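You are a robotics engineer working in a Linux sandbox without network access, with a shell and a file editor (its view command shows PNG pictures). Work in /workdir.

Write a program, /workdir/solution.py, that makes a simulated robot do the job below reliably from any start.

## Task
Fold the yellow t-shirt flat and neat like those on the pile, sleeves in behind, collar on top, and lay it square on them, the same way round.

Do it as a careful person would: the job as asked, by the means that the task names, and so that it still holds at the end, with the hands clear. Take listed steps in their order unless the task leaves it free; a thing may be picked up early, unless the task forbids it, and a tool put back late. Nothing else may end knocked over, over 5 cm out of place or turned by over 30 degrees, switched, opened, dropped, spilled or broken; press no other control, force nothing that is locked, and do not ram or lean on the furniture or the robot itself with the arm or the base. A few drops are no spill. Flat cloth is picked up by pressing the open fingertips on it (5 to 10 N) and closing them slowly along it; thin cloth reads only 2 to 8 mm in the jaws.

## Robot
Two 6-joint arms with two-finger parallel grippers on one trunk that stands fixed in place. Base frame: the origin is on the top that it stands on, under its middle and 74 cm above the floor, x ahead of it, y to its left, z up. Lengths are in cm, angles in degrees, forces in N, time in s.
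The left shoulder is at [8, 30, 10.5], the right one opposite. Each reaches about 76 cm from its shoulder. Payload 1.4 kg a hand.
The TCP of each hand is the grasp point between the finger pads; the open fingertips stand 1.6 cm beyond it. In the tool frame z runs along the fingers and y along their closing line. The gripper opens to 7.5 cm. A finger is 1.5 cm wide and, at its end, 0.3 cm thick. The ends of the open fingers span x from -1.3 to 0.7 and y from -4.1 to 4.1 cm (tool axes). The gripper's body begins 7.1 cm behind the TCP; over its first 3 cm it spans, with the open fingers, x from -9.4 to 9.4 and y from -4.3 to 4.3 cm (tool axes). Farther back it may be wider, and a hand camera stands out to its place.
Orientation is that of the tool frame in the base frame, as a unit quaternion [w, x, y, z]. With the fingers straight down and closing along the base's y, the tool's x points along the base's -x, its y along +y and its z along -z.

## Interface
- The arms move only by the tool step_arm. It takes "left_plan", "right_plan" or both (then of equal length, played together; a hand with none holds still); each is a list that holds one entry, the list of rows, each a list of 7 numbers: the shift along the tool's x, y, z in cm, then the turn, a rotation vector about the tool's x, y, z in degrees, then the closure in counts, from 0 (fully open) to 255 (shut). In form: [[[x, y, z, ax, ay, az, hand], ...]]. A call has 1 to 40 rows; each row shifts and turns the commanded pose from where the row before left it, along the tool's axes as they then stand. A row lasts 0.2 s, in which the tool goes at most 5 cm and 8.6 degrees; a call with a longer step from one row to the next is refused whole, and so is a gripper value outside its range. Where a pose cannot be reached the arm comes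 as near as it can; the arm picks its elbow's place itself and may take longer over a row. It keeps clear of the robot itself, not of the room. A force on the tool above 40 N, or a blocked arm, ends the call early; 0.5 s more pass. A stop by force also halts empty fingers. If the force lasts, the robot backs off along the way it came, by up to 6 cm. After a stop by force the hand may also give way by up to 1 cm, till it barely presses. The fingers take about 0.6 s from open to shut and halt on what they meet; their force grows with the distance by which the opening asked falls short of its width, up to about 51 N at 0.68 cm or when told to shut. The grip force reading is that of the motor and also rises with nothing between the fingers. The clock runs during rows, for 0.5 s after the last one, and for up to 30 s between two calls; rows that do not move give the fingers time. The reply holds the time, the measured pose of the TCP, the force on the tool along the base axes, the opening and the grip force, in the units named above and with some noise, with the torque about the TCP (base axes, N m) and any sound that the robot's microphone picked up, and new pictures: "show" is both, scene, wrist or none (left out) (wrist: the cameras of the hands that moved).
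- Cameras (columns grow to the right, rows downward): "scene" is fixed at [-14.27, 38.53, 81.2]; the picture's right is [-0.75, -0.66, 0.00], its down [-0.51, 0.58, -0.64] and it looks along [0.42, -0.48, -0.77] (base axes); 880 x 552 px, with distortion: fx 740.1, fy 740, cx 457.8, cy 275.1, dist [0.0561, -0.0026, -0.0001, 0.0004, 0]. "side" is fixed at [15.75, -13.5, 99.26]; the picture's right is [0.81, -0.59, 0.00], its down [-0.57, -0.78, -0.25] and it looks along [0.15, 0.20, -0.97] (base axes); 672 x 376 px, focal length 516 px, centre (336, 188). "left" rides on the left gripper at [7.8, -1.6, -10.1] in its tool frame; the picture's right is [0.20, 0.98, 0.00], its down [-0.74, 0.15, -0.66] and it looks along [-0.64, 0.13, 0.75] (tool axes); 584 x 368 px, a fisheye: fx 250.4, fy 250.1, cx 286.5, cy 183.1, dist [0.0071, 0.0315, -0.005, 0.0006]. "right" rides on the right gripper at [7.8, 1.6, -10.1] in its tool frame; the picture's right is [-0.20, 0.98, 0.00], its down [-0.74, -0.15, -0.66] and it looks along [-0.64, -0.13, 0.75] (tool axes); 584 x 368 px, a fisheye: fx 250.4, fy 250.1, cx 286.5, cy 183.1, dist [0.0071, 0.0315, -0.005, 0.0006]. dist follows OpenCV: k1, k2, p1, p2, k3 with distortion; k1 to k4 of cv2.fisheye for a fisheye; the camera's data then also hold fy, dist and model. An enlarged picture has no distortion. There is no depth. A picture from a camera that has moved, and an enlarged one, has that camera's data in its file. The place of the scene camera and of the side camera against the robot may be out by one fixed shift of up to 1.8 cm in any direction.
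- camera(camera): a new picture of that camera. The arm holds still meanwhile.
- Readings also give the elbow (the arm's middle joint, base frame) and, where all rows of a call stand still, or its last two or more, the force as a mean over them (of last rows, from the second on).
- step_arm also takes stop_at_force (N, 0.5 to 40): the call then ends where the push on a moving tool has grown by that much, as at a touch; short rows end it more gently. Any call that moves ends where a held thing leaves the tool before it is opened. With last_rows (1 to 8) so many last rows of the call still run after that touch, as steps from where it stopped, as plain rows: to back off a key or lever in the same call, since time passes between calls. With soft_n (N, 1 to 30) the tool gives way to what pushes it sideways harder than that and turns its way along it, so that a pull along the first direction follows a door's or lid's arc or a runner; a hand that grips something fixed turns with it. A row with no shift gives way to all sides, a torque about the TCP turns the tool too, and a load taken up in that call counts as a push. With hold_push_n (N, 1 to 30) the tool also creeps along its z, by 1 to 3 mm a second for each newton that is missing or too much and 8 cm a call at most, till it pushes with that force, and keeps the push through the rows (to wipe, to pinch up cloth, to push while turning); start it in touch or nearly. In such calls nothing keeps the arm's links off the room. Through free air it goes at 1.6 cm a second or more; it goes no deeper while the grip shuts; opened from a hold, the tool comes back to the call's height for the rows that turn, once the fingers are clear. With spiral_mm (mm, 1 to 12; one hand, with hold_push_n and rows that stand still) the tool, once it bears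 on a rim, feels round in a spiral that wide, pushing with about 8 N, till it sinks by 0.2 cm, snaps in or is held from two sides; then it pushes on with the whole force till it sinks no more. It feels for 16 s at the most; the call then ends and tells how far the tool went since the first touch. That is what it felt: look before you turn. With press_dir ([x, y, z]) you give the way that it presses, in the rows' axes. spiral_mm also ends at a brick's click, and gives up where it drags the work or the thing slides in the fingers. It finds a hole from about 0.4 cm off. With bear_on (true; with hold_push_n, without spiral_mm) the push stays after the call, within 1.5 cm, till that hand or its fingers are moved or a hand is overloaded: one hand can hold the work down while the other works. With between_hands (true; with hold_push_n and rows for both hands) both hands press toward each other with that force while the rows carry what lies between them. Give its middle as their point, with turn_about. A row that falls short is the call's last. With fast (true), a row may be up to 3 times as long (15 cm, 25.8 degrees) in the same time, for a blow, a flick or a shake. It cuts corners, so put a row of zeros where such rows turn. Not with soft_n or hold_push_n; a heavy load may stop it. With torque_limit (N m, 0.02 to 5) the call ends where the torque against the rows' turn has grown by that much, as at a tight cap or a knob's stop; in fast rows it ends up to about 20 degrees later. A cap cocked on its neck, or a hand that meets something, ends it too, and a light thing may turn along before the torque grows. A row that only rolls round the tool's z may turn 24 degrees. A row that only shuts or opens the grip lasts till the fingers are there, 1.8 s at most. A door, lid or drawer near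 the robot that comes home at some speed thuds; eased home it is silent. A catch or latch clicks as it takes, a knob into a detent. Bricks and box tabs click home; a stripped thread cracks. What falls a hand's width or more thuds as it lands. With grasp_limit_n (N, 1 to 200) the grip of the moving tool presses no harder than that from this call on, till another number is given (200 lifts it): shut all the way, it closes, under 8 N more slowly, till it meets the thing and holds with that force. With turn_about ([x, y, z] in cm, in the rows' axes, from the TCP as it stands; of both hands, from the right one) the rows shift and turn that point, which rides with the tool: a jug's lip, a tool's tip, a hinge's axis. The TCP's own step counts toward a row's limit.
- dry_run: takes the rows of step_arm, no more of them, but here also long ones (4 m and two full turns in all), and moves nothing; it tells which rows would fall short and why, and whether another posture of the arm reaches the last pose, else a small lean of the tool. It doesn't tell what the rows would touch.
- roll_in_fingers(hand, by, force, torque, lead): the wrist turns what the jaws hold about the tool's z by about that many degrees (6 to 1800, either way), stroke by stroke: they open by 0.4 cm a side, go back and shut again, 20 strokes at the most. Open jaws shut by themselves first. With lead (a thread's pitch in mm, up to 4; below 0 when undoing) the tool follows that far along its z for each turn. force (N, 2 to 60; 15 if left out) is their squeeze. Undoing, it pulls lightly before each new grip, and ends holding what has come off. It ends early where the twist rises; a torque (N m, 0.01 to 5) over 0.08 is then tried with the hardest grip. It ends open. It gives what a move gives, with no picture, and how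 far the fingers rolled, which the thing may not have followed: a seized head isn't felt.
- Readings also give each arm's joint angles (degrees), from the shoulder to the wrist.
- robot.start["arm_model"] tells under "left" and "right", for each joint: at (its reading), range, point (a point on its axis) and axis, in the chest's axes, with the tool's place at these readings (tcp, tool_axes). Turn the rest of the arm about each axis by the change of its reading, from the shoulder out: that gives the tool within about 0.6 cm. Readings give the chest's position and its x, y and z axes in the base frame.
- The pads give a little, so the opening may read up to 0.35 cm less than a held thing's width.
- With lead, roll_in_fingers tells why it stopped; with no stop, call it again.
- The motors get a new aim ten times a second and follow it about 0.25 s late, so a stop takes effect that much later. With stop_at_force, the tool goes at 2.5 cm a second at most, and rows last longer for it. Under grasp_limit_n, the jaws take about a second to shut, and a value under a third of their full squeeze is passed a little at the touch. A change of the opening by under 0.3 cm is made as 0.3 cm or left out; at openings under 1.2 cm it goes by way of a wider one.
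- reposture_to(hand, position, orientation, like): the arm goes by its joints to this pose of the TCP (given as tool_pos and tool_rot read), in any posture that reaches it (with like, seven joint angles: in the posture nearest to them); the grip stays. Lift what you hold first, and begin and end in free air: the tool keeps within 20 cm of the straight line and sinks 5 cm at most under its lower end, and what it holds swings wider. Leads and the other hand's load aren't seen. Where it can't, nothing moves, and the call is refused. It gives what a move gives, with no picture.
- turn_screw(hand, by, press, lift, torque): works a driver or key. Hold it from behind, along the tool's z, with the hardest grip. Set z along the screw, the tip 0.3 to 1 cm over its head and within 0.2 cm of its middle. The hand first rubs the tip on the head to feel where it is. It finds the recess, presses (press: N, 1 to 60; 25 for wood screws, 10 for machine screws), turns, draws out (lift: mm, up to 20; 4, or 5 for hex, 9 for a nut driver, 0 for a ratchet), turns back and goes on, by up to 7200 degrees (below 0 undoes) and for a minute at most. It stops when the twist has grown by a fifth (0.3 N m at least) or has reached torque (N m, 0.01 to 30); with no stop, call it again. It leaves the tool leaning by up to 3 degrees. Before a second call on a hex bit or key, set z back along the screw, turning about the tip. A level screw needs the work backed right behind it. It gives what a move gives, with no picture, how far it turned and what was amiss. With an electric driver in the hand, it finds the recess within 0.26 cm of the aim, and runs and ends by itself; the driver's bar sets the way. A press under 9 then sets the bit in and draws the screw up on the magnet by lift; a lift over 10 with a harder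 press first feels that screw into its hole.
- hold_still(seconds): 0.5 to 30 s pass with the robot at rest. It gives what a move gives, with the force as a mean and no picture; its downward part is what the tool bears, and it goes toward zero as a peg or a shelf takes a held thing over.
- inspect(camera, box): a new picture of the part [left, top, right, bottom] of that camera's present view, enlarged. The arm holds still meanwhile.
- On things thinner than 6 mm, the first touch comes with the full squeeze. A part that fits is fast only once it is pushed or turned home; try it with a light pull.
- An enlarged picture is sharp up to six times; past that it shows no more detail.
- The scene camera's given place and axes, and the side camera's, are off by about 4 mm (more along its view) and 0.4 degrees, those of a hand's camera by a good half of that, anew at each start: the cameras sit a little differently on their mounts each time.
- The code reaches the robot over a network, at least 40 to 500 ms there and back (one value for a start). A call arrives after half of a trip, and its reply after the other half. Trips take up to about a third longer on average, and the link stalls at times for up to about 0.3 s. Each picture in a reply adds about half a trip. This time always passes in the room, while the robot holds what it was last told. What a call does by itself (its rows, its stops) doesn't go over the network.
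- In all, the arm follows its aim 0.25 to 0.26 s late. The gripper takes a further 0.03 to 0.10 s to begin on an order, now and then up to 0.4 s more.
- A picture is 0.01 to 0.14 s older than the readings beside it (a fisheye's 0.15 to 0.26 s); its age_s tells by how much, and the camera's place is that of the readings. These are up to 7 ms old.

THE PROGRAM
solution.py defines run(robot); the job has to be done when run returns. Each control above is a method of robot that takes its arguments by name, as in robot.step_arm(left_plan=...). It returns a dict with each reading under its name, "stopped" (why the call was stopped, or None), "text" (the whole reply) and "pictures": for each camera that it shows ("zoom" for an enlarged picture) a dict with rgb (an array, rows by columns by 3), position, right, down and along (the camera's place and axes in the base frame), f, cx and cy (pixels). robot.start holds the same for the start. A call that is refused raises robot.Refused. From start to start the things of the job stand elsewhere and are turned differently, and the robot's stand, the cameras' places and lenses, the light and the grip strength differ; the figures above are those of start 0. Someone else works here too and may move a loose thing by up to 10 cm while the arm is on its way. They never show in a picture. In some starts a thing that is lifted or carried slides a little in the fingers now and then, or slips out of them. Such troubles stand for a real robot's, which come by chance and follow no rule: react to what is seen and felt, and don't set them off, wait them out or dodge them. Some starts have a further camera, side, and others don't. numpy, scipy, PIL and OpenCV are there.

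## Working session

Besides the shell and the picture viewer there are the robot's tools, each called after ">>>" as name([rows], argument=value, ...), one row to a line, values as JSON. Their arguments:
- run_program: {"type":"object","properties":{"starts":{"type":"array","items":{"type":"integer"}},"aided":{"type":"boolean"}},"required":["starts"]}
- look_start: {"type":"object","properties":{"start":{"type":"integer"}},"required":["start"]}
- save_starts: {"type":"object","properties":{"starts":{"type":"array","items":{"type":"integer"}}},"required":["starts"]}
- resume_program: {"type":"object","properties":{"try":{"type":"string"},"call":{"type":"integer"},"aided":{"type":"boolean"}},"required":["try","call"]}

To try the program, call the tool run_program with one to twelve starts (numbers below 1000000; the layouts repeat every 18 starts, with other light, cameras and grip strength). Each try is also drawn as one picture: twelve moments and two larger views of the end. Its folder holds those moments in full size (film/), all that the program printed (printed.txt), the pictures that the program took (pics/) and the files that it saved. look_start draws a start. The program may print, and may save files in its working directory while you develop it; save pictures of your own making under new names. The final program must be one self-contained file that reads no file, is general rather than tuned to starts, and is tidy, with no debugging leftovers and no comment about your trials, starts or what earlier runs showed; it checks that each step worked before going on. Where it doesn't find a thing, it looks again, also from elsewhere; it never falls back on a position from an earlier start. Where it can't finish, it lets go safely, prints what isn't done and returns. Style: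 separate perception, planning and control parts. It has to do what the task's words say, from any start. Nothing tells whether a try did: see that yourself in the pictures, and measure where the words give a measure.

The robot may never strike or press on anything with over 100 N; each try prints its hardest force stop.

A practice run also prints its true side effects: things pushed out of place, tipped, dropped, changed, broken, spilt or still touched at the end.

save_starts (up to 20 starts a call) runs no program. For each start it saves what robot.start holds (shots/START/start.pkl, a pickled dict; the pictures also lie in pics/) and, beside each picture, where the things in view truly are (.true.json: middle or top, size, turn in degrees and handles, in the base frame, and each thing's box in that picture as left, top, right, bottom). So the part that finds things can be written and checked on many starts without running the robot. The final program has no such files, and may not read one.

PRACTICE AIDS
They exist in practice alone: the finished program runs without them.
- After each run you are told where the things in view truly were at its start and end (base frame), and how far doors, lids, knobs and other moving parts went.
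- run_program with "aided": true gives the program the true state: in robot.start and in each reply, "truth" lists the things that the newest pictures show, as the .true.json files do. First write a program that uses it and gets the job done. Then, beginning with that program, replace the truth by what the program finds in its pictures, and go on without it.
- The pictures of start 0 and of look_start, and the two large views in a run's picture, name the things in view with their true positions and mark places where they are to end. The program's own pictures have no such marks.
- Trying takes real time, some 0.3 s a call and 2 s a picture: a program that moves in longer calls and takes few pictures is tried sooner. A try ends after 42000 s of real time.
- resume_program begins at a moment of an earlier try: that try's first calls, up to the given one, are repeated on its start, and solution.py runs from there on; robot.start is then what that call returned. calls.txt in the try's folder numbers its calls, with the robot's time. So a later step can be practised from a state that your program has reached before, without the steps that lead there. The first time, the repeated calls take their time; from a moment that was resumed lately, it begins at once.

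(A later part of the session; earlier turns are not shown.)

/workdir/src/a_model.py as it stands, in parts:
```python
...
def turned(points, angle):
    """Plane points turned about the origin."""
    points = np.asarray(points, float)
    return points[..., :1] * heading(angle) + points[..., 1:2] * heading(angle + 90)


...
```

```bash
cd /workdir && sed -n 1,330p src/d_control.py
```

```text
# ======================================================================================
# Control
# ======================================================================================

ROW_SECONDS = 0.2


class Interrupted(Exception):
    """A motion ended early or a grip failed; the step has to be planned anew."""


class FellShort(Interrupted):
    """An arm could not follow its rows all the way."""


class Unfinished(Exception):
    """The job cannot be finished."""


class Arms:
    """Turns legs into rows for step_arm and keeps track of what was commanded."""

    def __init__(self, robot):
        self.robot, self.reading = robot, robot.start
        chest = np.array(robot.start["chest position"])
        self.chains = {hand: Chain(hand, robot.start["arm_model"][hand], chest) for hand in HANDS}
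        self.sent, self.aim = {}, {}
        for hand in HANDS:
            self.adopt(hand)

    def rot(self, hand):
        return matrix_of(self.reading[hand + "_tool_rot"])

    def tip(self, hand):
        return self.reading[hand + "_tool_pos"] + self.rot(hand) @ TIP_IN_TOOL

    def width(self, hand):
        return self.reading[hand + "_width"]

    def holds(self, hand):
        return self.aim[hand].gap == 0 and 0.08 < self.width(hand) < 3.5

    def balls(self):
        return np.concatenate([np.c_[chain.balls(self.tip(hand), self.rot(hand)), chain.radii]
                               for hand, chain in self.chains.items()])

    def adopt(self, hand):
        """Takes the measured pose as the commanded one, as the robot does after a stop."""
        self.sent[hand] = np.array(self.reading[hand + "_tool_pos"]), self.rot(hand)
        self.aim[hand] = aim_at(self.chains[hand], self.tip(hand), self.rot(hand), self.width(hand) if self.width(hand) > 2.5 else 0.0)

    def _between(self, hand, leg, shares):
        return between(self.chains[hand], self.aim[hand].vector(), leg.aims.get(hand, self.aim[hand]).vector(), shares, leg.swing)

    def _row(self, hand, aim, rot):
        pos, before = self.sent[hand]
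        spin = Rotation.from_matrix(before.T @ rot).as_rotvec(degrees=True)
        spin *= min(1.0, 25.0 / max(length(spin), 1e-9))
        rot = before @ Rotation.from_rotvec(spin, degrees=True).as_matrix()
        self.sent[hand] = aim[:3] - rot @ TIP_IN_TOOL, rot
        shift = before.T @ (self.sent[hand][0] - pos)
        return [round(float(v), 4) for v in (*shift, *spin)] + [int(np.clip(round(255 * (1 - aim[6] / FULL_GAP)), 0, 255))]

    def _rows(self, leg, hands):
        probe = np.linspace(0, 1, 17)
        rows_needed = np.full(len(probe) - 1, leg.seconds / ROW_SECONDS / (len(probe) - 1))
        for hand in hands:
            aims = self._between(hand, leg, probe)
            rots = Rotation.from_matrix(orient(self.chains[hand], aims)[0])
            spin = np.degrees((rots[:-1].inv() * rots[1:]).magnitude()) / 20
            travel = length(np.diff(aims[:, :3], axis=0)) / (leg.speed * ROW_SECONDS)
            rows_needed = np.maximum(rows_needed, np.maximum(spin, travel))
        total = np.r_[0, np.cumsum(rows_needed)]
        shares = np.interp(np.linspace(0, total[-1], int(np.ceil(total[-1] - 1e-6)) + 1)[1:], total, probe)
        rows = {}
        for hand in hands:
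            aims = self._between(hand, leg, shares)
            rows[hand] = [self._row(hand, aim, rot) for aim, rot in zip(aims, orient(self.chains[hand], aims)[0])]
            self.aim[hand] = leg.aims.get(hand, self.aim[hand])
        return rows

    def move(self, *legs):
        hands = [hand for hand in HANDS if any(hand in leg.aims for leg in legs)]
        parts = [self._rows(leg, hands) for leg in legs]
        rows = {hand: [row for part in parts for row in part[hand]] for hand in hands}
        for first in range(0, len(rows[hands[0]]), 40):
            plans = {hand + "_plan": [rows[hand][first:first + 40]] for hand in hands}
            steps = np.array(list(plans.values()))
            fast = bool(length(steps[..., :3]).max() > 4.95 or length(steps[..., 3:6]).max() > 8.5)
            t0, s0 = time.time(), self.reading["time"]  # dev
            try:
                self.reading = self.robot.step_arm(fast=fast, **plans)
            except self.robot.Refused as refusal:
                self.reading = {**self.reading, "stopped": f"refused: {refusal}"}
            log(f"t={self.reading['time']} rows {steps.shape[2]} sim {self.reading['time']-s0:.1f} real {time.time()-t0:.0f}", self.reading["stopped"] or "", *[l for l in self.reading["text"].split("\n") if not l.startswith(("left_", "right_", "chest", "time")) and "joints allow" not in l])  # dev
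            for h in hands: log("   ", h, "aim", self.aim[h].vector(), "err", self.tip(h) - self.aim[h].pos, "w", self.width(h), "F", self.reading[h + "_wrist_force"])  # dev
            log_truth(self.reading)  # dev
            if self.reading["stopped"] or "out of reach" in self.reading["text"]:
                for hand in hands:
                    self.adopt(hand)
                raise Interrupted(self.reading["stopped"]) if self.reading["stopped"] else FellShort("a pose was out of reach")


class Eyes:
    """Takes pictures. Plan views come from the fixed cameras, the steepest first."""

    def __init__(self, robot, arms):
        self.robot, self.arms = robot, arms
        views = {name: View(picture) for name, picture in robot.start["pictures"].items() if name not in HANDS}
        self.shifts = {name: camera_shift(views[name]) for name in sorted(views, key=lambda name: views[name].axes[2, 2])}
        self.on_hands = {hand: self.view(hand).moved(arms.tip(hand), arms.rot(hand).T, 0.0) for hand in HANDS}

    def view(self, camera):
        reply = self.robot.camera(camera=camera)
        log_truth(reply); log_picture(camera, reply)  # dev
        view = View(reply["pictures"][camera], self.shifts.get(camera, 0.0))
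        if camera in HANDS:
            view.block(self.arms.tip(camera) + (SHUT_FINGERS - TIP_IN_TOOL) @ self.arms.rot(camera).T)
        return view

    def plan(self, z):
        return PlanView([self.view(camera) for camera in self.shifts], self.arms.balls(), z)


class Moves:
    """The motions that the job is made of."""

    def __init__(self, arms, eyes, postures):
        self.arms, self.eyes, self.postures = arms, eyes, postures
        self.released = []

    def _releasing(self, hands, drift=(0.0, 0.0)):
        """Legs that open the hands and raise them, drifting off the cloth and, if they are close together, apart."""
        line = (self.arms.aim["left"].pos - self.arms.aim["right"].pos)[:2]
        apart = 0.6 * unit(line) * (length(line) < 22)

        def shifted(times, up):
            return {hand: aim.to(aim.pos + times * at_height(drift + SIDE[hand] * apart, 0.6) + up * UP, gap=max(aim.gap, 3.5))
                    for hand, aim in self.arms.aim.items() if hand in hands}

        return [Leg(shifted(1, 0), seconds=0.4), Leg(shifted(2, 1)), Leg(self.postures.near(shifted(2, 6)), 30)]

    def travel(self, aims, before=(), after=()):
        """Takes the empty hands through free air to the aims, with other legs before and after; tries again where they fall short."""
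        for _ in range(3):
            starts = dict(self.arms.aim)
            for leg in before:
                starts.update(leg.aims)
            try:
                return self.arms.move(*before, *self.postures.route(starts, aims), *after)
            except FellShort:
                before = self._releasing(aims)
        raise Interrupted("a hand does not get where it should")

    def rest(self, hands=HANDS, before=(), place=(31.0, 42.0, 14.0)):
        """Takes the hands aside, out of the cameras' way."""
        aims = {hand: Aim(np.array(place) * [1, SIDE[hand], 1], SIDE[hand] * -10.0, gap=4.5) for hand in hands}
        self.travel(aims, before)
        for hand in hands:
            if length(self.arms.tip(hand) - aims[hand].pos) > 2.2:
                log("TROUBLE resync", hand)  # dev
                self.arms.adopt(hand)
                self.travel({hand: aims[hand]})

    def look_from(self, aims):
        (hand,) = aims
        self.travel(aims, after=[Leg(aims, seconds=0.4)])
        return self.eyes.view(hand)

    def _check_grip(self, hands):
        if not all(self.arms.holds(hand) for hand in hands):
            raise Interrupted("a hand holds no cloth")

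    def _track(self, frame, outline, part, shift):
        """The shirt's frame as it lies now, judged by a part of its rim that should have moved by about this shift."""
        plan = self.eyes.plan(outline.z)
        if on_grid(grown(plan.seen, -1.5), outline.rim[part] + shift).sum() * RIM_STEP < 25:
            log("NOTE blind")  # dev
            return Frame(frame.origin + shift, frame.angle)
        now = find_shirt(plan, self.postures.site.table)
        found = now and follow(frame, outline, part, now, shift)
        keep(plan, now, text="track " + (f"{found.origin - frame.origin} {found.angle - frame.angle:.1f} for {shift}" if found else "lost"))  # dev
        if not found:
            raise Interrupted("the shirt has been moved")
        return found

    def _approach(self, aims, clear):
        """Brings the open hands just above the aims."""
        high = {hand: aim.raised(clear) for hand, aim in aims.items()}
        self.travel(self.postures.splayed(high)[1] if len(high) == 2 else high,
                    after=[Leg({hand: aim.raised(2.5) for hand, aim in aims.items()}, 25)])

    def _pinch(self, aims, clear=7.0):
        """Presses the open fingertips on the cloth, closes them along it and lifts it a little."""
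        self._approach(aims, clear)
        down = {hand: self.postures.pressing(hand, aim) for hand, aim in aims.items()}
        shut = {hand: aim.to(gap=0.0) for hand, aim in down.items()}
        try:
            self.arms.move(Leg(down, seconds=0.4), Leg(down), Leg(shut), Leg(shut),
                           Leg({hand: aim.raised(3.0, gap=0.0) for hand, aim in aims.items()}, seconds=0.4))
        except Interrupted as stop:
            for hand in aims:
                if hand in str(stop) and "force" in str(stop):
                    self.postures.ease[hand] = min(self.postures.ease[hand] + 0.4, 0.8)
            raise
        self._check_grip(aims)

    def _let_go(self, hands, drift=(0.0, 0.0)):
        self.released = [self.arms.aim[hand].pos[:2] for hand in hands]
        self.rest(hands, self._releasing(hands, drift))

    def drag_out(self, aims):
        """Lets the shirt hang from one hand and lays it down at full length."""
        self._pinch(aims, 12.0)
        (hand,) = aims
        side, chain, site = SIDE[hand], self.arms.chains[hand], self.postures.site

        def at(y, z):
            place = np.array([site.centre[0] - 3, y, z])
            return {hand: Aim(place, chain.bearing(place))}

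        start, end = np.clip([-side * 19, side * 23], site.lane[0] + 2, site.lane[1] - 2)
        self.arms.move(Leg(at(0.5 * aims[hand].pos[1], 35)), Leg(at(start, 57)), Leg(at(start, 50)), Leg(at(start, 57)),
                       Leg(at(end - side * 8, 18), 35), Leg(at(end, 3), 35))
        self._check_grip(aims)
        self._let_go(aims)

    def _stretch(self, aims, taut):
        """Takes the shirt in both hands, lifts it and, unless it lay taut between them, moves them apart until it pulls.

        Returns a function that gives the aims of the hands, so far apart, at any x and z."""
        self._pinch(aims)
        line = aims["left"].pos - aims["right"].pos
        yaws = {hand: aim.yaw + wrapped(90 - angle_of(line)) for hand, aim in aims.items()}
        lifted = {hand: aim.to(aim.pos + 12 * UP - SIDE[hand] * unit(line), gap=0.0) for hand, aim in aims.items()}
        span, spare = length(line) - 2, -3.0 if taut else 3.0
        legs = [Leg(self.postures.near(lifted)), Leg(self.postures.abreast(span, spare, yaws, 33, 41))]
        while True:
            span += 5
            self.arms.move(*legs, Leg(self.postures.abreast(span, spare, yaws, 33, 41)))
            self._check_grip(HANDS)
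            reached, legs = self.arms.tip("left")[1] - self.arms.tip("right")[1], []
            if span - reached > 3 or span > 54:
                return partial(self.postures.abreast, reached - 0.3 * (span - reached), spare, yaws)
            if taut:
                return partial(self.postures.abreast, span, spare, yaws)

    def spread(self, aims, end=15.5, taut=False):
        """Shakes the shirt out between both hands and draws it over the table's edge toward the robot, as far as this x."""
        hands_at = self._stretch(aims, taut)
        path = 2 * [(33, 33, 45), (33, 42, 45)] + [(52, 38, 35), (52, 31, 25), (30, 15, 30), (end + 4, 4, 25), (end, 1.5, 15)]
        self.arms.move(*(Leg(hands_at(x, z), speed) for x, z, speed in path))
        self._check_grip(HANDS)
        self._let_go(HANDS, (-0.8, 0.0))

    def flip(self, flip, outline, frame):
        """Takes an edge of the shirt in both hands and lays it over."""
        self._pinch(flip.aims)
        *arc, opened, beyond = flip.course(self.postures, self._track(frame, outline, flip.still, flip.drag()))[1]
        self.arms.move(*(Leg(stop, 13) for stop in arc))
        self._check_grip(HANDS)
        self.rest(before=[Leg(opened, 10, 0.4), Leg(beyond, 10), Leg(self.postures.near({hand: aim.raised(7.0) for hand, aim in beyond.items()}), 30)])

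    def shove(self, starts, ends):
        """Slides the shirt along by pressing the open fingertips of one or both hands on it."""
        self._approach({hand: aim.raised(3.5) for hand, aim in starts.items()}, 7.0)
        turn = max(abs(end.yaw - starts[hand].yaw) for hand, end in ends.items())
        self.arms.move(Leg(starts, seconds=1.0))
        goals = {hand: self.arms.tip(hand) + end.pos - starts[hand].pos for hand, end in ends.items()}
        self.arms.move(Leg(ends, 12, max(turn / 50, 0.6)))
        ends = {hand: end.to(end.pos + at_height(np.clip(goals[hand] - self.arms.tip(hand), -3, 3), 0.0)) for hand, end in ends.items()}
        self.arms.move(Leg(ends, 6, 0.4), *(Leg({hand: end.to(goals[hand] + up * UP) for hand, end in ends.items()}, 20) for up in (1.0, 7.0)))

    def _feel_for_table(self, hand, aim):
        """Lowers the hand by little steps, and returns how far above this aim it meets the table."""
        for up in np.arange(1.4, -2.0, -0.6):
            self.arms.move(Leg({hand: aim.raised(up)}, 2.5))
            if self.arms.tip(hand)[2] - self.arms.aim[hand].pos[2] > 1.3:
                break
        return self.arms.tip(hand)[2] - aim.pos[2]

    def turn_over(self, turnover, outline, packet, trim):
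        """Takes the packet by all the layers of its outer side and turns it over onto the pile."""
        hand, (outside, inside, shut) = turnover.hand, turnover.scoop(packet)
        self.travel({hand: outside.raised(8.0)}, after=[Leg({hand: outside.raised(3.0)}, 12)])
        if length(self._track(packet, outline, outline.sure, np.zeros(2)).origin - packet.origin) > 2.5:
            raise Interrupted("the shirt has been moved")
        up = self._feel_for_table(hand, outside) + 0.2
        log("NOTE z0", up)  # dev
        self.arms.move(Leg({hand: outside.raised(up)}, 4), Leg({hand: inside.raised(up)}, 6), Leg({hand: inside.raised(up)}),
                       Leg({hand: shut}, seconds=0.8), Leg({hand: shut}))
        self._check_grip([hand])
        peek(self, hand, "shut")  # dev
        legs = [Leg({hand: aim}, 11, 0.6 if aim.gap else 0.2) for aim in turnover.arc(packet, trim)[1]]
        self.arms.move(*legs[:4])
        self._check_grip([hand])
        peek(self, hand, "stands")  # dev
        self.arms.move(*legs[4:-3]); peek(self, hand, "down"); legs = legs[-7:]  # dev
        self.arms.move(*legs[4:])
        self.released = []

    def put_down(self):
        """After a mishap: lays whatever hangs in the hands in the middle of the table, and clears them."""
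        released = self.released
        for _ in range(3):
            try:
                held = [hand for hand in HANDS if self.arms.holds(hand) and self.arms.tip(hand)[2] > 7]
                idle = [hand for hand in HANDS if hand not in held]
                if idle:
                    self._let_go(idle)
                    self.released = released
                if held:
                    centre = self.postures.site.centre
                    aims = {hand: Aim(at_height(centre + [-2, SIDE[hand] * 14], 4.0), SIDE[hand] * -20.0) for hand in held}
                    high = {hand: aim.to(at_height(aim.pos, max(self.arms.tip(hand)[2], 25.0))) for hand, aim in aims.items()}
                    self.arms.move(*self.postures.route(self.arms.aim, high), Leg(aims, 30))
                    self._let_go(held)
                return
            except Interrupted:
                continue


class Job:
    """The steps of the job. Each looks first, acts only if the shirt lies as it should, and returns the next step."""

    MOST_STEPS = 70

    def __init__(self, robot):
        self.arms = Arms(robot)
```

```bash
cd /workdir && sed -n 331,570p src/d_control.py; cat src/dev.py; cat build.py; cat exp/resume.py
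```

```text
        self.eyes = Eyes(robot, self.arms)
        self.edges = find_table(self.eyes.plan(0.0))
        self.postures = Postures(self.arms.chains, Site(self.edges))
        self.moves = Moves(self.arms, self.eyes, self.postures)
        self.rng = np.random.default_rng(0)
        self.pile = self.lookout = self.correction = self.direction = self.turnover = None
        self.trim = np.zeros(2)
        self.steps_left, self.repeats, self.misses, self.stalls, self.restarts = self.MOST_STEPS, 0, 0, 0, 0

    def work(self):
        step = self.survey
        step = first_step(self) or step  # dev
        while step:
            if self.steps_left == 0:
                raise Unfinished("the shirt did not come to lie neatly on the pile")
            self.steps_left -= 1
            log("STEP", step.__name__, self.arms.reading["time"]); check_cap(self, step)  # dev
            try:
                following, self.misses = step(), 0
            except Interrupted:
                log("TROUBLE", sys.exc_info()[1])  # dev
                self.moves.put_down()
                following, self.misses = step, self.misses + 1
            step, self.repeats = following, self.repeats + 1 if following == step else 0

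    def _note_pile(self, frame):
        self.pile = Slab(frame.origin, frame.angle)
        self.postures.site = Site(self.edges, self.pile)

    def _sight_pile(self, guess):
        """Looks for the pile with the hands' cameras, first at a rough placing of it, till one has it in full view."""
        sweep = [Frame(self.arms.chains[hand].foot + 17 * heading(SIDE[hand] * bearing), SIDE[hand] * bearing)
                 for bearing in (55, 15, 100, -30) for hand in HANDS]
        tries = 0
        while guess or sweep:
            guess = guess or sweep.pop(0)
            self.lookout = self.postures.lookout(self.eyes.on_hands, Slab(guess.origin, guess.angle))
            view = self.moves.look_from(self.lookout)
            plan = PlanView([view], [], PILE_RIM_HEIGHT)
            found = find_pile(plan)
            if found: keep_pile(plan, found)  # dev
            if found and found.fit.mean() > 0.4 and on_grid(plan.seen, found.place(FOLDED.points)).mean() > 0.95 - 0.1 * tries:
                return view, found
            guess, tries = (found, tries + 1) if tries < 3 else (None, 0)
        raise Unfinished("the pile was not found")

    def _locate_pile(self, guess):
        """Notes where the pile lies for the fingers, and how the view of it from the lookout has to be corrected."""
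        view, found = self._sight_pile(guess)
        self._note_pile(found)
        for _ in range(2):
            plan = PlanView([self.moves.look_from(self.postures.close_look(self.pile))], [], PILE_RIM_HEIGHT)
            found = find_pile(plan, self.pile.angle)
            if found: keep_pile(plan, found)  # dev
            change = length(found.place(FOLDED.middle) - self.pile.middle()) if found else np.inf
            if change < 6:
                self._note_pile(Slab(found.origin, found.angle).moved(found.place(FOLDED.middle), self.pile.angle))
            if change < 2:
                break
        self.correction = camera_error(view, self.pile)
        log("NOTE correction", self.correction)  # dev
        self.moves.rest()

    def _find_shirt(self, z):
        """The shirt's outline. Where the fixed cameras show too little of it, the hands' cameras look too."""
        site, plan = self.postures.site, self.eyes.plan(z)
        outline = find_shirt(plan, site.table)
        places = [self.pile.middle(), site.centre, site.centre + [-5, 35], site.centre - [5, 35]]
        while places and (outline is None or outline.sure.mean() < 0.6):
            if outline:
                places.sort(key=lambda place: length(outline.rim[~outline.sure] - place).mean())
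            plan.add(self.moves.look_from(self.postures.lookout(self.eyes.on_hands, self.pile.moved(places.pop(0), 90.0))), [])
            self.moves.rest()
            outline = find_shirt(plan, site.table)
        if outline is None or outline.sure.sum() < 20:
            raise Unfinished("the yellow shirt was not found on the table")
        self.plan = plan  # dev
        return outline

    def _passes(self, flaw):
        """Whether to go on with work of this flaw. The demand eases with each new beginning, and ends when no other is possible."""
        log("NOTE flaw", round(float(flaw), 2))  # dev
        return flaw <= (1 + 0.15 * self.restarts if self.steps_left > 14 else 3)

    def _begin_anew(self):
        self.restarts, self.moves.released = self.restarts + 1, []
        return self.open_up

    def _shove(self, stages):
        """Slides the shirt on the table by the hands' aims before and after, if there are any. Tells whether that was done."""
        if not stages or self.repeats > 5:
            return False
        self.moves.shove(*({hand: self.postures.pressing(hand, aim) for hand, aim in aims.items()} for aims in stages))
        self.direction += np.mean([end.yaw - stages[0][hand].yaw for hand, end in stages[1].items()])
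        self.moves.rest(list(stages[0]))
        return True

    def survey(self):
        """Finds the table's edges and the pile."""
        self.moves.rest()
        self.edges = find_table(self.eyes.plan(0.0))
        self._locate_pile(find_pile(self.eyes.plan(PILE_RIM_HEIGHT))
                          or find_pile(PlanView([self.eyes.view(hand) for hand in HANDS], [], PILE_RIM_HEIGHT)))
        log("site", self.postures.site.front, self.postures.site.lane, self.pile)  # dev
        return self.open_up

    def open_up(self):
        """One move toward a shirt that lies open. The last one lays it face down, with its near side folded onto its back."""
        outline = self._find_shirt(0.4)
        site, match = self.postures.site, recognise(outline)
        note = f" {match and round(match.score)} A{area_of(outline.mask):.0f} P{area_of(outline.printed):.0f} t{self.arms.reading['time']:.0f}"  # dev
        line = open_fold_line(outline, match, site) if match and self.misses < 3 else None
        aims = line is not None and self.postures.share(line_grasps(line))
        if aims:
            keep(self.plan, outline, match, line_grasps(line), "fold" + note)  # dev
            across = (aims["left"].pos - aims["right"].pos)[:2]
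            flap_ahead = (line[0] - match.place(OPEN.middle)) @ turned(across, -90) > 0
            self.moves.spread(aims, np.clip(site.front - 32.5, 12.0, 15.5), taut=True)
            self.direction, self.stalls = 90.0 * np.sign(across @ heading(match.angle)), 0
            return self.fold_far_side if flap_ahead and print_area(outline, match) > 2.5 else self.open_up
        depth, choices = min(3.0 + self.misses, 5.0), []
        self.stalls = self.stalls + 1 if match and self.stalls < 6 else 0
        if self.stalls:
            choices = (shoulder_grasps if self.stalls in (4, 6) else side_grasps)(outline, match, site, depth)
        tag = "corner" if not choices else "shoulder" if self.stalls in (4, 6) else "side"  # dev
        choices += corner_grasps(outline, site, self.moves.released, depth, self.rng)
        possible = list(itertools.islice(filter(None, map(self.postures.share, choices)), max(self.misses, 1)))
        aims = possible[-1] if possible else plan_fetch(self.postures, outline, self.pile)
        if not aims:
            raise Unfinished("the yellow shirt lies out of reach")
        keep(self.plan, outline, match, [Grasp(a.pos[:2], a.yaw + 90, a.gap) for a in aims.values()], tag + note)  # dev
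        (self.moves.spread if len(aims) == 2 else self.moves.drag_out)(aims)
        return self.open_up

    def fold_far_side(self):
        """Folds the far side and sleeve onto the shirt's back, which leaves a strip."""
        outline = self._find_shirt(0.4)
        match = recognise(outline)
        keep(self.plan, outline, match, text="first")  # dev
        if not match or abs(wrapped(match.angle - self.direction)) > 30 or print_area(outline, match) > 2.5:
            return self.open_up
        if not self._passes(near_side_flaw(outline, match)):
            return self.open_up
        goal = place_for_side_flip(match, self.postures.site)
        log("NOTE tip", match.place(np.array(SLEEVE_TIP) * [1, far_side(match)]), match.angle, goal)  # dev
        if goal:
            return self.fold_far_side if self._shove(plan_slide(self.postures, match, goal, 6.0)) else self.open_up
        flip = self.misses < 3 and self._passes(far_side_flaw(match)) and plan_side_flip(self.postures, outline, match)
        if not flip:
            return self.open_up
        self.moves.flip(flip, outline, match)
        return self.fold_hem

    def fold_hem(self):
        """Folds the strip's hem onto its shoulders, which leaves a packet."""
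        outline = self._find_shirt(1.0)
        strip = fit_slab(outline, self.direction)
        keep(self.plan, outline, slab=strip, text="strip")  # dev
        if self.misses > 3 or not self._passes(strip.flaw(SHIRT_LENGTH)):
            return self._begin_anew()
        flip = plan_hem_flip(self.postures, outline, strip)
        if flip:
            self.moves.flip(flip, outline, strip)
            return self.check_pile
        goal = place_for_hem_flip(self.postures, outline, strip)
        return self.fold_hem if self._shove(goal and plan_slide(self.postures, strip, goal, 4.0)) else self._begin_anew()

    def check_pile(self):
        """Looks at the pile again, since it may have been moved."""
        self._locate_pile(self.pile)
        self.turnover = plan_turnover(self.postures, self.pile, self.pile)
        log("NOTE turnover", self.turnover and (self.turnover.roll, self.turnover.skew, self.turnover.offset))  # dev
        return self.carry

    def carry(self):
        """Turns the packet face up and lays it on the pile."""
        outline = self._find_shirt(PACKET_RIM_HEIGHT)
        packet = fit_slab(outline, self.direction)
        keep(self.plan, outline, slab=packet, text="packet")  # dev
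        if self.pile.outside(packet.middle()) < 0:
            return self.square_up
        if self.misses > 3 or not self._passes(packet.flaw(PACKET_LENGTH)) or print_area(outline, packet) > 20:
            return self._begin_anew()
        if self.turnover is None:
            raise Unfinished("the shirt is folded, but there is no room beside the pile to turn it onto it")
        berth = self.turnover.berth(packet)
        log("NOTE berth", berth.local(packet.middle()) - [packet.length / 2, 0], wrapped(packet.angle - berth.angle))  # dev
        if berth.distance(packet) < 1.4 + 0.2 * self.repeats:
            self.moves.turn_over(self.turnover, outline, packet, self.trim)
            return self.square_up
        goal = next_berth(self.postures.site, packet, berth)
        return self.carry if self._shove(plan_shove(self.postures, outline, packet, goal, 0.6)) else self._begin_anew()

    def square_up(self):
        """Slides the shirt square on the pile, or takes it off again if it is not neat. Returns None when the job is done."""
        view = self.moves.look_from(self.lookout).corrected(self.correction)
        plan = PlanView([view], [], PILE_HEIGHT + PACKET_RIM_HEIGHT)
        outline = find_shirt(plan, self.pile.outside(GRID) < 16, folded=True)
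        if outline is None:
            self.moves.rest()
            return self._begin_anew()
        self._note_pile(moved_pile(PlanView([view], [], PILE_RIM_HEIGHT), self.pile) or self.pile)
        laid = fit_slab(outline, self.pile.angle)
        keep_laid(plan, outline, laid, self.pile)  # dev
        flaw = 0.7 * laid.flaw(FOLDED_LENGTH) if print_area(outline, laid) > 8 else np.inf
        askew = self.pile.distance(laid)
        return None  # dev
        if askew > 1.0 + 0.1 * self.repeats and self.repeats < 6 and flaw < 2:
            goal = laid.moved(self.pile.middle(), self.pile.angle)
            shove = plan_shove(self.postures, outline, laid, goal, PILE_HEIGHT + 0.5 - 0.15 * self.repeats)
            if shove:
                self.moves.shove(*shove)
                return self.square_up
        if askew < 2.2 and flaw <= 1.2:
            return None
        aims = self.steps_left > 14 and plan_fetch(self.postures, outline, self.pile)
        if not aims:
            raise Unfinished("the shirt lies on the pile, but not neatly")
        check_cap(self, self.open_up, 0)  # dev
        self.moves.drag_out(aims)
        self.restarts += 1
        return self.open_up


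def run(robot):
    cv2.setNumThreads(1)
    log_truth(robot.start)  # dev
    job = Job(robot)
    try:
        job.work()
    except Unfinished as reason:
        print(f"Not done: {reason}.")
        job.moves.put_down()
    try:
        job.moves.rest(place=(30.0, 22.0, 28.0))
    except Interrupted as trouble:
        print(f"Not done: the hands are not clear of the work ({trouble}).")

import time, os, sys
_log = None
def log(*a):
    global _log
    _log = _log or open("log.txt", "w")
    np.set_printoptions(precision=1, suppress=True, linewidth=200)
    print(*a, file=_log, flush=True)
TRUTH = {}
PILE = {}
CAP, REDO = 260, False
_p = [0]
def log_picture(camera, reply):
    _p[0] += 1
    log(f"      picture {_p[0]} {camera} t={reply.get('time')}")
def true_pile():
    a = PILE["yaw"] - 90
    return Slab(np.array(PILE["centre"][:2]) - FOLDED_LENGTH / 2 * heading(a), a)
def around(p, r=18):
    c = np.rint(p); return (c[0] - r, c[0] + r, c[1] - r, c[1] + r)
def keep_pile(plan, m):
    text = f"pile {m.score:.0f} {m.fit.mean():.2f}"
    if PILE: t = true_pile(); text += f" {t.local(m.place(FOLDED.middle)) - FOLDED.middle} {wrapped(m.angle - t.angle):.1f}"
    keep(plan, None, m, text=text, box=around(np.clip(m.place(FOLDED.middle), (-1, -66), (46, 66))))
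def keep_laid(plan, outline, slab, ref):
    keep(plan, outline, slab=slab, text=f"laid {ref.local(slab.middle()) - [ref.length / 2, 0]} {wrapped(slab.angle - ref.angle):.0f} P{print_area(outline, slab):.0f}", box=around(ref.middle(), 20), k=4, also=ref)
    local_truth()
def check_cap(job, step, cap=None):
    if step == job.open_up and job.arms.reading["time"] > (CAP if cap is None or REDO else cap): raise Unfinished("cap")
def local_truth():
    if PILE:
        t = true_pile(); log("   ON PILE", t.local(np.array(TRUTH["own_corners"] + [TRUTH["neck"]])).round(1).tolist(), {k: v for k, v in TRUTH.items() if k not in ("name", "own_corners", "neck", "box")})
def log_truth(r):
    for t in r.get("truth", []):
        if "teal" in t["name"] and (t["centre"], t["yaw"]) != (PILE.get("centre"), PILE.get("yaw")):
            PILE.update(t); log("      truth pile", t["centre"], t["yaw"])
    t = [t for t in r.get("truth", []) if t["name"].startswith("yellow")]
    if t and t[0].get("own_corners") != TRUTH.get("own_corners"):
        TRUTH.update(t[0])
        log("      truth", t[0].get("own_corners"), "neck", t[0].get("neck"), "open", t[0].get("lies_open"), "top", t[0].get("top_z"))
def sketch(plan, outline=None, match=None, grasps=(), text="", box=(2, 54, -36, 36), k=2, truth=None, slab=None, also=None):
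    i0, i1 = [int((v - GRID_ORIGIN[0]) / CELL) for v in box[:2]]; j0, j1 = [int((v - GRID_ORIGIN[1]) / CELL) for v in box[2:]]
    im = cv2.resize(plan.rgb[i0:i1 + 1, j0:j1 + 1][::-1, ::-1, ::-1].copy(), None, fx=k, fy=k, interpolation=cv2.INTER_CUBIC)
    px = lambda p: (int(round((box[3] - p[1]) / CELL * k + k / 2)), int(round((box[1] - p[0]) / CELL * k + k / 2)))
    if outline is not None:
        for p, s in zip(outline.rim[::2], outline.sure[::2]): cv2.circle(im, px(p), 0, (255, 255, 255) if s else (0, 0, 255), -1)
    if match is not None:
        for p, f in zip(match.place((OPEN if len(match.fit) == len(OPEN.points) else FOLDED).points), match.fit): cv2.circle(im, px(p), 2 if f > .5 else 1, (0, 255, 0) if f > .5 else (255, 0, 255), -1)
    if slab is not None:
        cv2.polylines(im, [np.array([px(p) for p in slab.place(np.array([[0, -.5], [1, -.5], [1, .5], [0, .5]]) * [slab.length, slab.width])])], True, (255, 0, 255), 1)
        text += f" {slab.length:.1f}x{slab.width:.1f} tp{slab.taper:.1f} sk{slab.skew:.1f} ov{slab.overhang:.1f} f{slab.fill:.2f} c{slab.collar:.1f}"
        log("   slab", slab.origin, round(float(slab.angle), 1), text)
    if also is not None:
        cv2.polylines(im, [np.array([px(p) for p in also.place(np.array([[0, -.5], [1, -.5], [1, .5], [0, .5]]) * [also.length, also.width])])], True, (0, 255, 0), 1)
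    for g in grasps:
        d = heading(g.closing) * g.gap / 2
        cv2.line(im, px(g.point - d), px(g.point + d), (0, 0, 255), 2)
    truth = truth or TRUTH
    if truth.get("own_corners"):
        for n, p in zip("hhssn", truth["own_corners"] + [truth["neck"]]): cv2.putText(im, n, (px(p)[0] - 4, px(p)[1] + 4), 0, .5, (0, 0, 0), 1)
    cv2.putText(im, text, (4, im.shape[0] - 8), 0, .55, (0, 0, 0), 3); cv2.putText(im, text, (4, im.shape[0] - 8), 0, .55, (255, 255, 255), 1)
    return im
_n = [0]
def keep(plan, outline=None, match=None, grasps=(), text="", **k):
    _n[0] += 1
    cv2.imwrite(f"s{_n[0]:02d}.jpg", sketch(plan, outline, match, grasps, text, **k))
    np.savez_compressed(f"s{_n[0]:02d}.npz", rgb=plan.rgb, seen=plan.seen, truth=np.array(TRUTH["own_corners"] + [TRUTH["neck"]] if TRUTH.get("own_corners") else []))
    log(f"== s{_n[0]:02d}", text, [(g.point, round(float(g.closing)), g.gap) for g in grasps])
def first_step(job): return None
def start_number():
    try: return int(os.getcwd().split("start")[-1].split("_")[0])
    except ValueError: return 0
_s = [0]
def peek(moves, hand, tag):
    im = moves.eyes.view(hand).rgb[..., ::-1].copy(); cv2.putText(im, tag, (6, 360), 0, .7, (0, 0, 255), 2)
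    _s[0] += 1; cv2.imwrite(f"h{_s[0]:02d}.jpg", im); log("== h", _s[0], tag, "tip", moves.arms.tip(hand), moves.arms.width(hand))
import glob,sys
src=''.join(open(f).read()+'\n' for f in sorted(glob.glob('/workdir/src/[a-d]_*.py')))
if 'final' in sys.argv:
    src=''.join(l for l in src.splitlines(True) if not l.rstrip().endswith('# dev')).rstrip()+'\n'
else:
    src+=open('/workdir/src/dev.py').read()
    for a in sys.argv[1:]: src+=open(a).read()
open('/workdir/solution.py','w').write(src)

import pickle
_run = run
def first_step(job):
    for h in HANDS:
        a = Aim(np.array([31.0, SIDE[h] * 42.0, 14.0]), SIDE[h] * -10.0, gap=4.5); R = orient(job.arms.chains[h], a.vector()[None])[0][0]
        if length(job.arms.tip(h) - a.pos) < 2: job.arms.aim[h], job.arms.sent[h] = a, (a.pos - R @ TIP_IN_TOOL, R)
    if FIRST in ("carry", "square_up"): job.survey()
    else:
        job.edges = find_table(job.eyes.plan(0.0)); job._note_pile(true_pile())
    c = np.array(TRUTH["own_corners"])[:2, :2].mean(0)
    job.direction = DIRECTION if DIRECTION is not None else angle_of(c - np.array(TRUTH["neck"][:2]))
    return getattr(job, FIRST)
def run(robot):
    if "arm_model" not in robot.start: robot.start["arm_model"] = pickle.load(open("/workdir/shots/0/start.pkl", "rb"))["arm_model"]
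    pics = {}
    for c in ("side", "scene"):
        r = robot.camera(camera=c); log_truth(r); pics[c] = r["pictures"][c]
    robot.start["pictures"] = pics
    _run(robot)
CAP = 0
```

```bash
cd /workdir && sed -i 's/plan_turnover(self.postures, self.pile, self.pile)/plan_turnover(self.postures, self.pile)/' src/d_control.py && cat tmp/t3.py && cat fake.py && cat devlib.py
```

```text
exec(open('devlib.py').read())
for i in range(18):
    pile,site,P=layout(i); t0=time.time(); T=plan_turnover(P,pile,pile)
    if not T: print(i,None); continue
    b=T.berth(pile); c,aims=T.arc(b); d=heading(pile.angle+90)
    print(i,T.roll,T.slant,T.skew,T.offset,round(T.cost(pile)),[int(np.array(a.lean)@d) for a in aims],[int(v) for v in orient(P.chains[T.hand],np.array([a.vector() for a in aims]))[1]],[int(a.yaw) for a in T.scoop(b)[:1]+aims[1::4]],round(time.time()-t0,1))
"""Kinematic stand-in: fake.py START scenario,scenario,...  (one scenario per release)"""
import pickle,sys,os,numpy as np, importlib.util, cv2
from scipy.spatial.transform import Rotation as Rot
import glob,json
def truth(i):
    T=[json.load(open(f)) for f in glob.glob(f'/workdir/shots/{i}/pics/*.true.json')]
    return [t for j in T for t in (j if isinstance(j,list) else j.get('things',j))]
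class Done(BaseException): pass
class Fake:
    class Refused(Exception): pass
    def __init__(s,i,m,scen):
        s.start=pickle.load(open(f'/workdir/shots/{i}/start.pkl','rb')); s.s=dict(s.start); s.start['truth']=truth(i); s.m=m; s.scen=scen; s.k=0; s.shut=False; s.i=i
        s.ch={h:m.Chain(h,s.start['arm_model'][h],np.array(s.start['chest position'])) for h in m.HANDS}
    def low(s,h,P,rows):
        s.held=getattr(s,'held',{})
        for p,r in zip(P,rows):
            if r[6]==255 and p[2]<4: s.held[h]=True
            elif r[6]<200 and s.held.get(h): s.held[h]=False; s.rel=True
        if P[:,2].min()<6 and rows[-1][6]==0 and P[-1,2]>P[:,2].min()+5 and len(rows)>8 and P[0,2]<11: 
            low=P[P[:,2]<P[:,2].min()+1.2]; turn=-sum(r[5] for r in rows); print('shove',h,low[0].round(),low[-1].round(),round(turn))
            if hasattr(s,'pose') and (h=='left' or not s.both): c,a=s.pose; s.pose=low[-1,:2]+s.m.turned(c-low[0,:2],turn/1.08),a+turn/1.08
        return bool(s.held.get(h))
    def step_arm(s,**k):
        m=s.m; B={}; s.both='left_plan' in k and 'right_plan' in k
        n=max(len(k[h+'_plan'][0]) for h in m.HANDS if h+'_plan' in k)
        for h in m.HANDS:
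            rows=k[h+'_plan'][0] if h+'_plan' in k else [[0]*7]*n; assert len(rows)==n<=40
            q=s.s[h+'_tool_rot'];R=Rot.from_quat(list(q[1:])+[q[0]]);p=np.array(s.s[h+'_tool_pos']); P=[];Rs=[]
            f=3 if k.get('fast') else 1
            for r in rows:
                assert np.linalg.norm(r[:3])<=5*f and np.linalg.norm(r[3:6])<=8.6*f,r
                p=p+R.apply(r[:3]);R=R*Rot.from_rotvec(r[3:6],degrees=True); P.append(p+R.apply(m.TIP_IN_TOOL)); Rs.append(R.as_matrix())
            P,Rs=np.array(P),np.array(Rs); c=s.ch[h]; B[h]=c.balls(P,Rs); sl=c.slack(P,Rs); cl=c.clearance(B[h])
            if sl.min()<0: print('t',s.s['time'],h,'REACH',P[sl.argmin()].round(),sl.min().round())
            if np.nanmin(cl)<1: print('t',s.s['time'],h,'STAND',P[np.nanargmin(cl)].round(),np.nanmin(cl).round(1))
            if np.nanmax(B[h][...,0]+c.radii)>56: print('t',s.s['time'],h,'WALL',np.nanmax(B[h][...,0]+c.radii).round(1))
            if h+'_plan' in k:
                q=R.as_quat(); s.s[h+'_tool_rot']=[q[3],*q[:3]]; s.s[h+'_tool_pos']=list(p); s.s[h+'_width']=max(.4*s.low(h,P,rows),7.5*(1-r[6]/255))
        d=(np.linalg.norm(B['left'][:,:,None]-B['right'][:,None],axis=-1)-c.radii-c.radii[:,None]).min((1,2))
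        if np.nanmin(d)<1: print('t',s.s['time'],'ARMS row',np.nanargmin(d),np.nanmin(d).round(1))
        if getattr(s,'rel',0): s.k+=1; s.rel=False
        s.s['time']=round(s.s['time']+.2*n+.6,1)
        return dict(s.s)
    def hold_still(s,seconds): return dict(s.s)
    def camera(s,camera):
        m=s.m
        if s.k>=len(s.scen): raise Done
        sc=s.scen[s.k]; pic=dict(s.s['pictures'][camera])
        if camera in m.HANDS:
            g=m.SIDE[camera]; R=m.matrix_of(s.s[camera+'_tool_rot']); A=np.array([[.2*g,.98,0],[-.74,.15*g,-.66],[-.64,.13*g,.75]])@R.T
            pic.update(position=s.s[camera+'_tool_pos']+R@[7.8,-1.6*g,-10.1],right=A[0],down=A[1],along=A[2]); v=m.View(pic)
            px=np.moveaxis(np.indices(pic['rgb'].shape[:2])[::-1],0,-1).astype(float)
            side=s.camera('side')['pictures']['side']; im=m.sampled(side['rgb'],m.View(side).project(m.at_height(v.on_plane(px,0),0))); im[im.max(-1)==0]=(80,120,170)
            t=[t for t in s.start['truth'] if 'teal' in t['name']][0]; a=t['yaw']-90; pile=m.Slab(np.array(t['centre'][:2])-11.45*m.heading(a),a)
            P=pile.local(v.on_plane(px,2.5)); o=m.FOLDED.outside(P); im[o<6]=(80,120,170); im[o<0]=(40,130,125); im[m.length(P-m.PRINT)<3.5]=(220,220,220)
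            if sc=='piled': P=pile.local(v.on_plane(px,5.5)); im[m.FOLDED.outside(P)<0]=(210,170,40); im[m.length(P-m.PRINT)<3.5]=(220,220,220)
            pic['rgb']=im
        elif sc!='heap':
            im=pic['rgb'].copy(); v=m.View(pic); rng=np.random.default_rng(s.i*100+s.k)
            poly=lambda P,c: cv2.fillPoly(im,[np.rint(v.project(m.at_height(P,0))*16).astype(np.int32)],c,shift=4)
            poly([[10,-33],[44,-33],[44,30],[10,30],[10,19],[6.5,19],[6.5,-19],[10,-19]],(80,120,170))
            if sc.endswith('.npz'):
                z=np.load(sc); H,W=im.shape[:2]; P=v.on_plane(np.moveaxis(np.indices((H,W))[::-1],0,-1).astype(float),0.4); im=m.on_grid(z['rgb'],P)
            else:
                if sc in('up','down'): a=(90 if s.i%2 else -90)+rng.uniform(-25,25); c=np.array([28,-3])+rng.uniform(-2,2,2)
                else:
                    if not hasattr(s,'pose'): s.pose=np.array([24,-2.])+rng.uniform(-1,1,2),(90 if s.i%2 else -90)+rng.uniform(-3,3)
                    c,a=s.pose
                T=lambda P: c+m.turned(np.array(P)-m.OPEN.middle,a); P=m.OPEN.points.copy()
                if sc=='first': g=np.sign(a); P[:,1]=g*np.minimum(g*P[:,1],9.5)
                if sc in('strip','pack'): P[:,1]=np.clip(P[:,1],-9.5,9.5)
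                if sc=='pack': P[:,0]=np.minimum(P[:,0],22)
                if sc!='piled': poly(T(P),(210,170,40))
                if sc=='up': poly(T([[12,0],[20,4],[20,-4]]),(220,220,220))
            pic['rgb']=im
        return dict(pictures={camera:pic},text='',stopped=None,truth=s.start['truth'])
    def inspect(s,camera,box): return dict(s.s,pictures={'zoom':s.camera(camera)['pictures'][camera]})
if __name__=='__main__':
    sp=importlib.util.spec_from_file_location('solution','/workdir/solution.py'); m=importlib.util.module_from_spec(sp); sys.modules['solution']=m; sp.loader.exec_module(m)
    d=f'/workdir/tmp/fake_start{sys.argv[1]}'; os.makedirs(d,exist_ok=True); os.chdir(d)
    try: m.run(Fake(int(sys.argv[1]),m,sys.argv[2].split(',')))
    except Done: print('scenarios used up')
import json,cv2,pickle,glob,sys,os,time,numpy as np
for _f in sorted(glob.glob('/workdir/src/[a-d]_*.py')): exec(compile(open(_f).read(),_f,'exec'))
if os.path.exists('/workdir/src/dev.py'): exec(open('/workdir/src/dev.py').read())
from mont import mont
np.set_printoptions(precision=1,suppress=True,linewidth=200)
def load(f):
    j=json.load(open(f[:-4]+'.json')); j['rgb']=cv2.imread(f)[...,::-1].copy(); return j
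def shot(s): return pickle.load(open(f'/workdir/shots/{s}/start.pkl','rb'))
def truth(i):
    T=[json.load(open(f)) for f in glob.glob(f'/workdir/shots/{i}/pics/*.true.json')]
    return [t for j in T for t in (j if isinstance(j,list) else j.get('things',j))]
def layout(i):
    st=shot(i); t=[t for t in truth(i) if 'teal' in t['name']][0]
    a=t['yaw']-90; pile=Slab(np.array(t['centre'][:2])-FOLDED_LENGTH/2*heading(a),a)
    ch={h:Chain(h,st['arm_model'][h],np.array(st['chest position'])) for h in HANDS}
    f=f'/workdir/tmp/edges{i}.json'
    if not os.path.exists(f):
        class R: start=st
        arms=Arms(R); json.dump([float(v) for v in find_table(PlanView([View(st["pictures"][n],sh) for n,sh in Eyes(R,arms).shifts.items()],arms.balls(),0.0))],open(f,'w'))
    site=Site(json.load(open(f)),pile)
    return pile,site,Postures(ch,site)
```

```bash
cd /workdir && sed -i 's/plan_turnover(P,pile,pile)/plan_turnover(P,pile)/' tmp/t3.py && python tmp/t3.py
```

```text
0 1 45 0 0.0 1 [52, 0, 0, -4, -14, -14, -19, -19, -14, -4, 4] [0, 0, 0, 0, 0, 0, 3, 3, 0, 0, 0] [-3, -3, -3, -3] 1.2
1 1 40 30 0.0 14 [19, 0, 0, -4, -18, -31, -44, -53, -53, -40, -22] [0, 0, 0, 0, 0, 0, 0, 0, 0, 1, 0] [-4, 6, 16, 19] 1.6
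2 1 45 0 7.5 35 [1, 0, 0, -4, -10, -10, -14, -14, -10, 0, 10] [0, 0, 0, 0, 0, 0, 3, 3, 0, 0, 0] [-11, -11, -11, -11] 1.7
3 1 45 20 0.0 6 [21, 0, 0, -4, -19, -33, -42, -42, -38, -23, -9] [0, 0, 0, 0, 0, 0, 0, 1, 0, 0, 0] [16, 25, 31, 29] 0.9
4 1 45 0 1.5 6 [47, 0, -4, -4, -14, -14, -19, -19, -14, -10, 4] [0, 0, 0, 0, 0, 0, 1, 1, 0, 3, 0] [-29, -29, -28, -29] 1.3
5 1 45 -10 9.0 42 [1, 0, 0, -4, -4, -4, -9, -14, -9, 0, 9] [0, 0, 0, 0, 0, 0, 0, 3, 1, 0, 0] [-3, -7, -8, -8] 1.2
6 1 45 10 0.0 3 [21, 0, 0, -4, -19, -29, -34, -34, -29, -19, -4] [0, 0, 0, 0, 0, 0, 1, 3, 1, 1, 0] [16, 21, 23, 22] 1.2
7 1 45 0 18.0 73 [46, 0, -10, 0, 0, -10, -19, -19, -19, -10, 0] [0, 0, 0, 0, 0, 0, 1, 0, 3, 0, 0] [-25, -24, -25, -25] 1.2
8 1 45 20 0.0 6 [21, 0, 0, -4, -19, -33, -47, -47, -42, -28, -14] [0, 0, 0, 0, 0, 0, 0, 3, 1, 0, 0] [12, 21, 27, 26] 1.2
9 -1 45 10 -16.5 71 [61, 0, -4, -4, -4, -9, -19, -19, -14, -9, 4] [9, 0, 0, 0, 0, 0, 3, 1, 0, 3, 0] [0, 4, 5, 5] 1.3
10 1 45 10 0.0 3 [21, 0, 0, -4, -19, -29, -34, -34, -29, -19, -4] [0, 0, 0, 0, 0, 0, 3, 3, 1, 0, 0] [-1, 2, 5, 4] 1.1
11 1 35 20 0.0 16 [21, 0, 0, -4, -19, -33, -47, -57, -52, -38, -19] [0, 0, 0, 0, 0, 0, 0, 9, 6, 3, 0] [-5, 0, 7, 8] 1.5
12 1 45 -10 0.0 5 [61, 0, 0, -4, -4, -4, -9, -9, -9, 0, 14] [9, 0, 0, 0, 0, 0, 1, 0, 3, 1, 0] [13, 8, 8, 9] 1.0
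13 1 30 30 0.0 24 [19, 0, 0, -4, -18, -31, -44, -53, -53, -53, -27] [0, 0, 0, 0, 0, 0, 0, 0, 0, 19, 0] [11, 19, 29, 37] 1.4
14 1 45 10 0.0 3 [21, 0, 0, -4, -19, -24, -29, -29, -29, -19, -4] [0, 0, 0, 0, 0, 0, 0, 0, 3, 3, 0] [8, 12, 15, 14] 1.2
15 1 45 10 0.0 3 [21, 0, 0, -4, -19, -29, -34, -29, -29, -19, -4] [0, 0, 0, 0, 0, 0, 4, 0, 3, 1, 0] [4, 9, 11, 10] 1.0
16 1 35 10 0.0 13 [21, 0, 0, -4, -19, -34, -39, -39, -39, -24, -9] [0, 0, 0, 0, 0, 0, 0, 0, 4, 0, 0] [-8, -4, -1, -2] 1.3
17 1 45 10 0.0 3 [21, 0, 0, -4, -19, -29, -29, -29, -24, -14, 0] [0, 0, 0, 0, 0, 0, 0, 1, 0, 0, 0] [17, 22, 24, 23] 1.0
```

```bash
cd /workdir && python - <<'E'
s=open('fake.py').read()
a=s.index("        if P[:,2].min()<6 and rows[-1][6]==0"); b=s.index("        return bool(s.held.get(h))")
s=s[:a]+'''        if P[:,2].max()<1 and all(r[6]==0 for r in rows) and len(rows)>2:
            turn=-sum(r[5] for r in rows); print('shove',h,s.p0.round(),P[-1].round(),round(turn))
            if hasattr(s,'pose') and (h=='left' or not s.both): c,a=s.pose; s.pose=P[-1,:2]+s.m.turned(c-s.p0[:2],turn/1.08),a+turn/1.08
'''+s[b:]
s=s.replace("            f=3 if k.get('fast') else 1\n","            f=3 if k.get('fast') else 1; s.p0=p+R.apply(m.TIP_IN_TOOL)\n")
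open('fake.py','w').write(s)
E
python build.py && for i in 0 1 2 5 7 9 13; do echo == $i; timeout 280 python fake.py $i heap,up,first,strip,pack,piled 2>&1 | tail -20; grep -E "STEP|TROUBLE" tmp/fake_start$i/log.txt | tr '\n' ' '; echo; done
```

```text
== 0
shove left [18.  9. -0.] [16. 11. -0.] 2
shove right [ 19. -18.   0.] [ 18. -16.  -0.] 2
shove left [26. 11. -0.] [38. 15. -1.] -24
shove right [ 28. -16.  -0.] [ 29. -10.  -1.] -24
shove left [36. 15. -1.] [21. 23.  0.] 97
shove left [22. 19. -0.] [24. 31. -0.] 16
STEP survey 0.0 STEP open_up 7.2 STEP open_up 18.4 STEP fold_far_side 32.4 STEP fold_far_side 39.8 STEP fold_hem 50.6 STEP fold_hem 58.6 STEP check_pile 70.4 STEP carry 76.6 STEP carry 85.4 STEP carry 92.8 STEP square_up 112.6 
== 1
shove left [26. 12. -0.] [29. 11. -0.] 18
shove right [ 27. -15.  -0.] [ 38. -15.  -1.] 18
shove right [ 31. -13.  -0.] [32. 10. -1.] -97
shove left [30.  6. -1.] [32. 17. -0.] -13
STEP survey 0.0 STEP open_up 6.8 STEP open_up 17.6 STEP fold_far_side 31.6 STEP fold_hem 42.4 STEP fold_hem 50.2 STEP check_pile 61.8 STEP carry 68.0 STEP carry 77.6 STEP carry 85.4 STEP square_up 105.4 
== 2
t 43.8 left STAND [10. 19.  4.] 1.0
t 60.0 left STAND [15. 29.  4.] 0.5
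t 60.0 right STAND [ 15. -29.   4.] 0.7
t 78.8 left STAND [15. 29.  4.] 1.0
Not done: the yellow shirt was not found on the table.
STEP survey 0.0 STEP open_up 7.2 STEP open_up 18.2 STEP open_up 32.4 STEP open_up 46.6 STEP open_up 62.6 STEP open_up 81.2 
== 5
t 60.8 left STAND [15. 28.  4.] 0.9
t 60.8 right STAND [ 15. -28.   4.] 0.8
t 80.8 right STAND [ 15. -29.   4.] 0.9
scenarios used up
STEP survey 0.0 STEP open_up 7.2 STEP open_up 18.0 STEP open_up 32.6 STEP open_up 47.0 STEP open_up 64.4 STEP open_up 83.2 STEP open_up 100.2 
== 7
t 56.4 left STAND [19. 28.  3.] -1.1
t 82.2 right STAND [ 15. -29.   4.] 0.9
Not done: cap.
STEP survey 0.0 STEP open_up 8.8 STEP open_up 19.6 STEP open_up 34.2 STEP open_up 48.6 STEP open_up 65.6 STEP open_up 84.6 TROUBLE a hand holds no cloth STEP open_up 96.6 TROUBLE a hand holds no cloth STEP open_up 108.6 TROUBLE a hand holds no cloth STEP open_up 120.6 TROUBLE a hand holds no cloth STEP open_up 132.6 TROUBLE a hand holds no cloth STEP open_up 144.6 TROUBLE a hand holds no cloth STEP open_up 156.6 TROUBLE a hand holds no cloth STEP open_up 168.6 TROUBLE a hand holds no cloth STEP open_up 180.6 TROUBLE a hand holds no cloth STEP open_up 192.6 TROUBLE a hand holds no cloth STEP open_up 204.6 TROUBLE a hand holds no cloth STEP open_up 216.6 TROUBLE a hand holds no cloth STEP open_up 228.6 TROUBLE a hand holds no cloth STEP open_up 240.6 TROUBLE a hand holds no cloth STEP open_up 252.6 TROUBLE a hand holds no cloth STEP open_up 264.6 
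== 9
shove left [27. 13. -0.] [29. 10. -0.] 18
shove right [ 28. -14.  -0.] [ 38. -15.  -1.] 18
shove right [ 32. -13.  -1.] [ 27. -35.  -0.] 82
shove right [ 28. -32.  -0.] [ 22. -33.   0.] 0
STEP survey 0.0 STEP open_up 10.2 STEP open_up 21.0 STEP fold_far_side 35.0 STEP fold_hem 45.8 STEP fold_hem 53.6 STEP check_pile 65.6 STEP carry 71.8 STEP carry 80.2 STEP carry 87.6 STEP square_up 108.8 
== 13
shove left [28. 12. -0.] [29. 10. -0.] 22
shove right [ 27. -15.  -0.] [ 38. -15.  -1.] 22
shove left [ 31. -13.  -1.] [38. 12. -1.] -96
shove left [36.  9. -1.] [37. 17. -1.] 0
STEP survey 0.0 STEP open_up 8.0 STEP open_up 18.8 STEP fold_far_side 33.0 STEP fold_hem 43.8 STEP fold_hem 51.6 STEP check_pile 63.6 STEP carry 71.4 STEP carry 81.2 STEP carry 88.6 STEP square_up 109.0 
```

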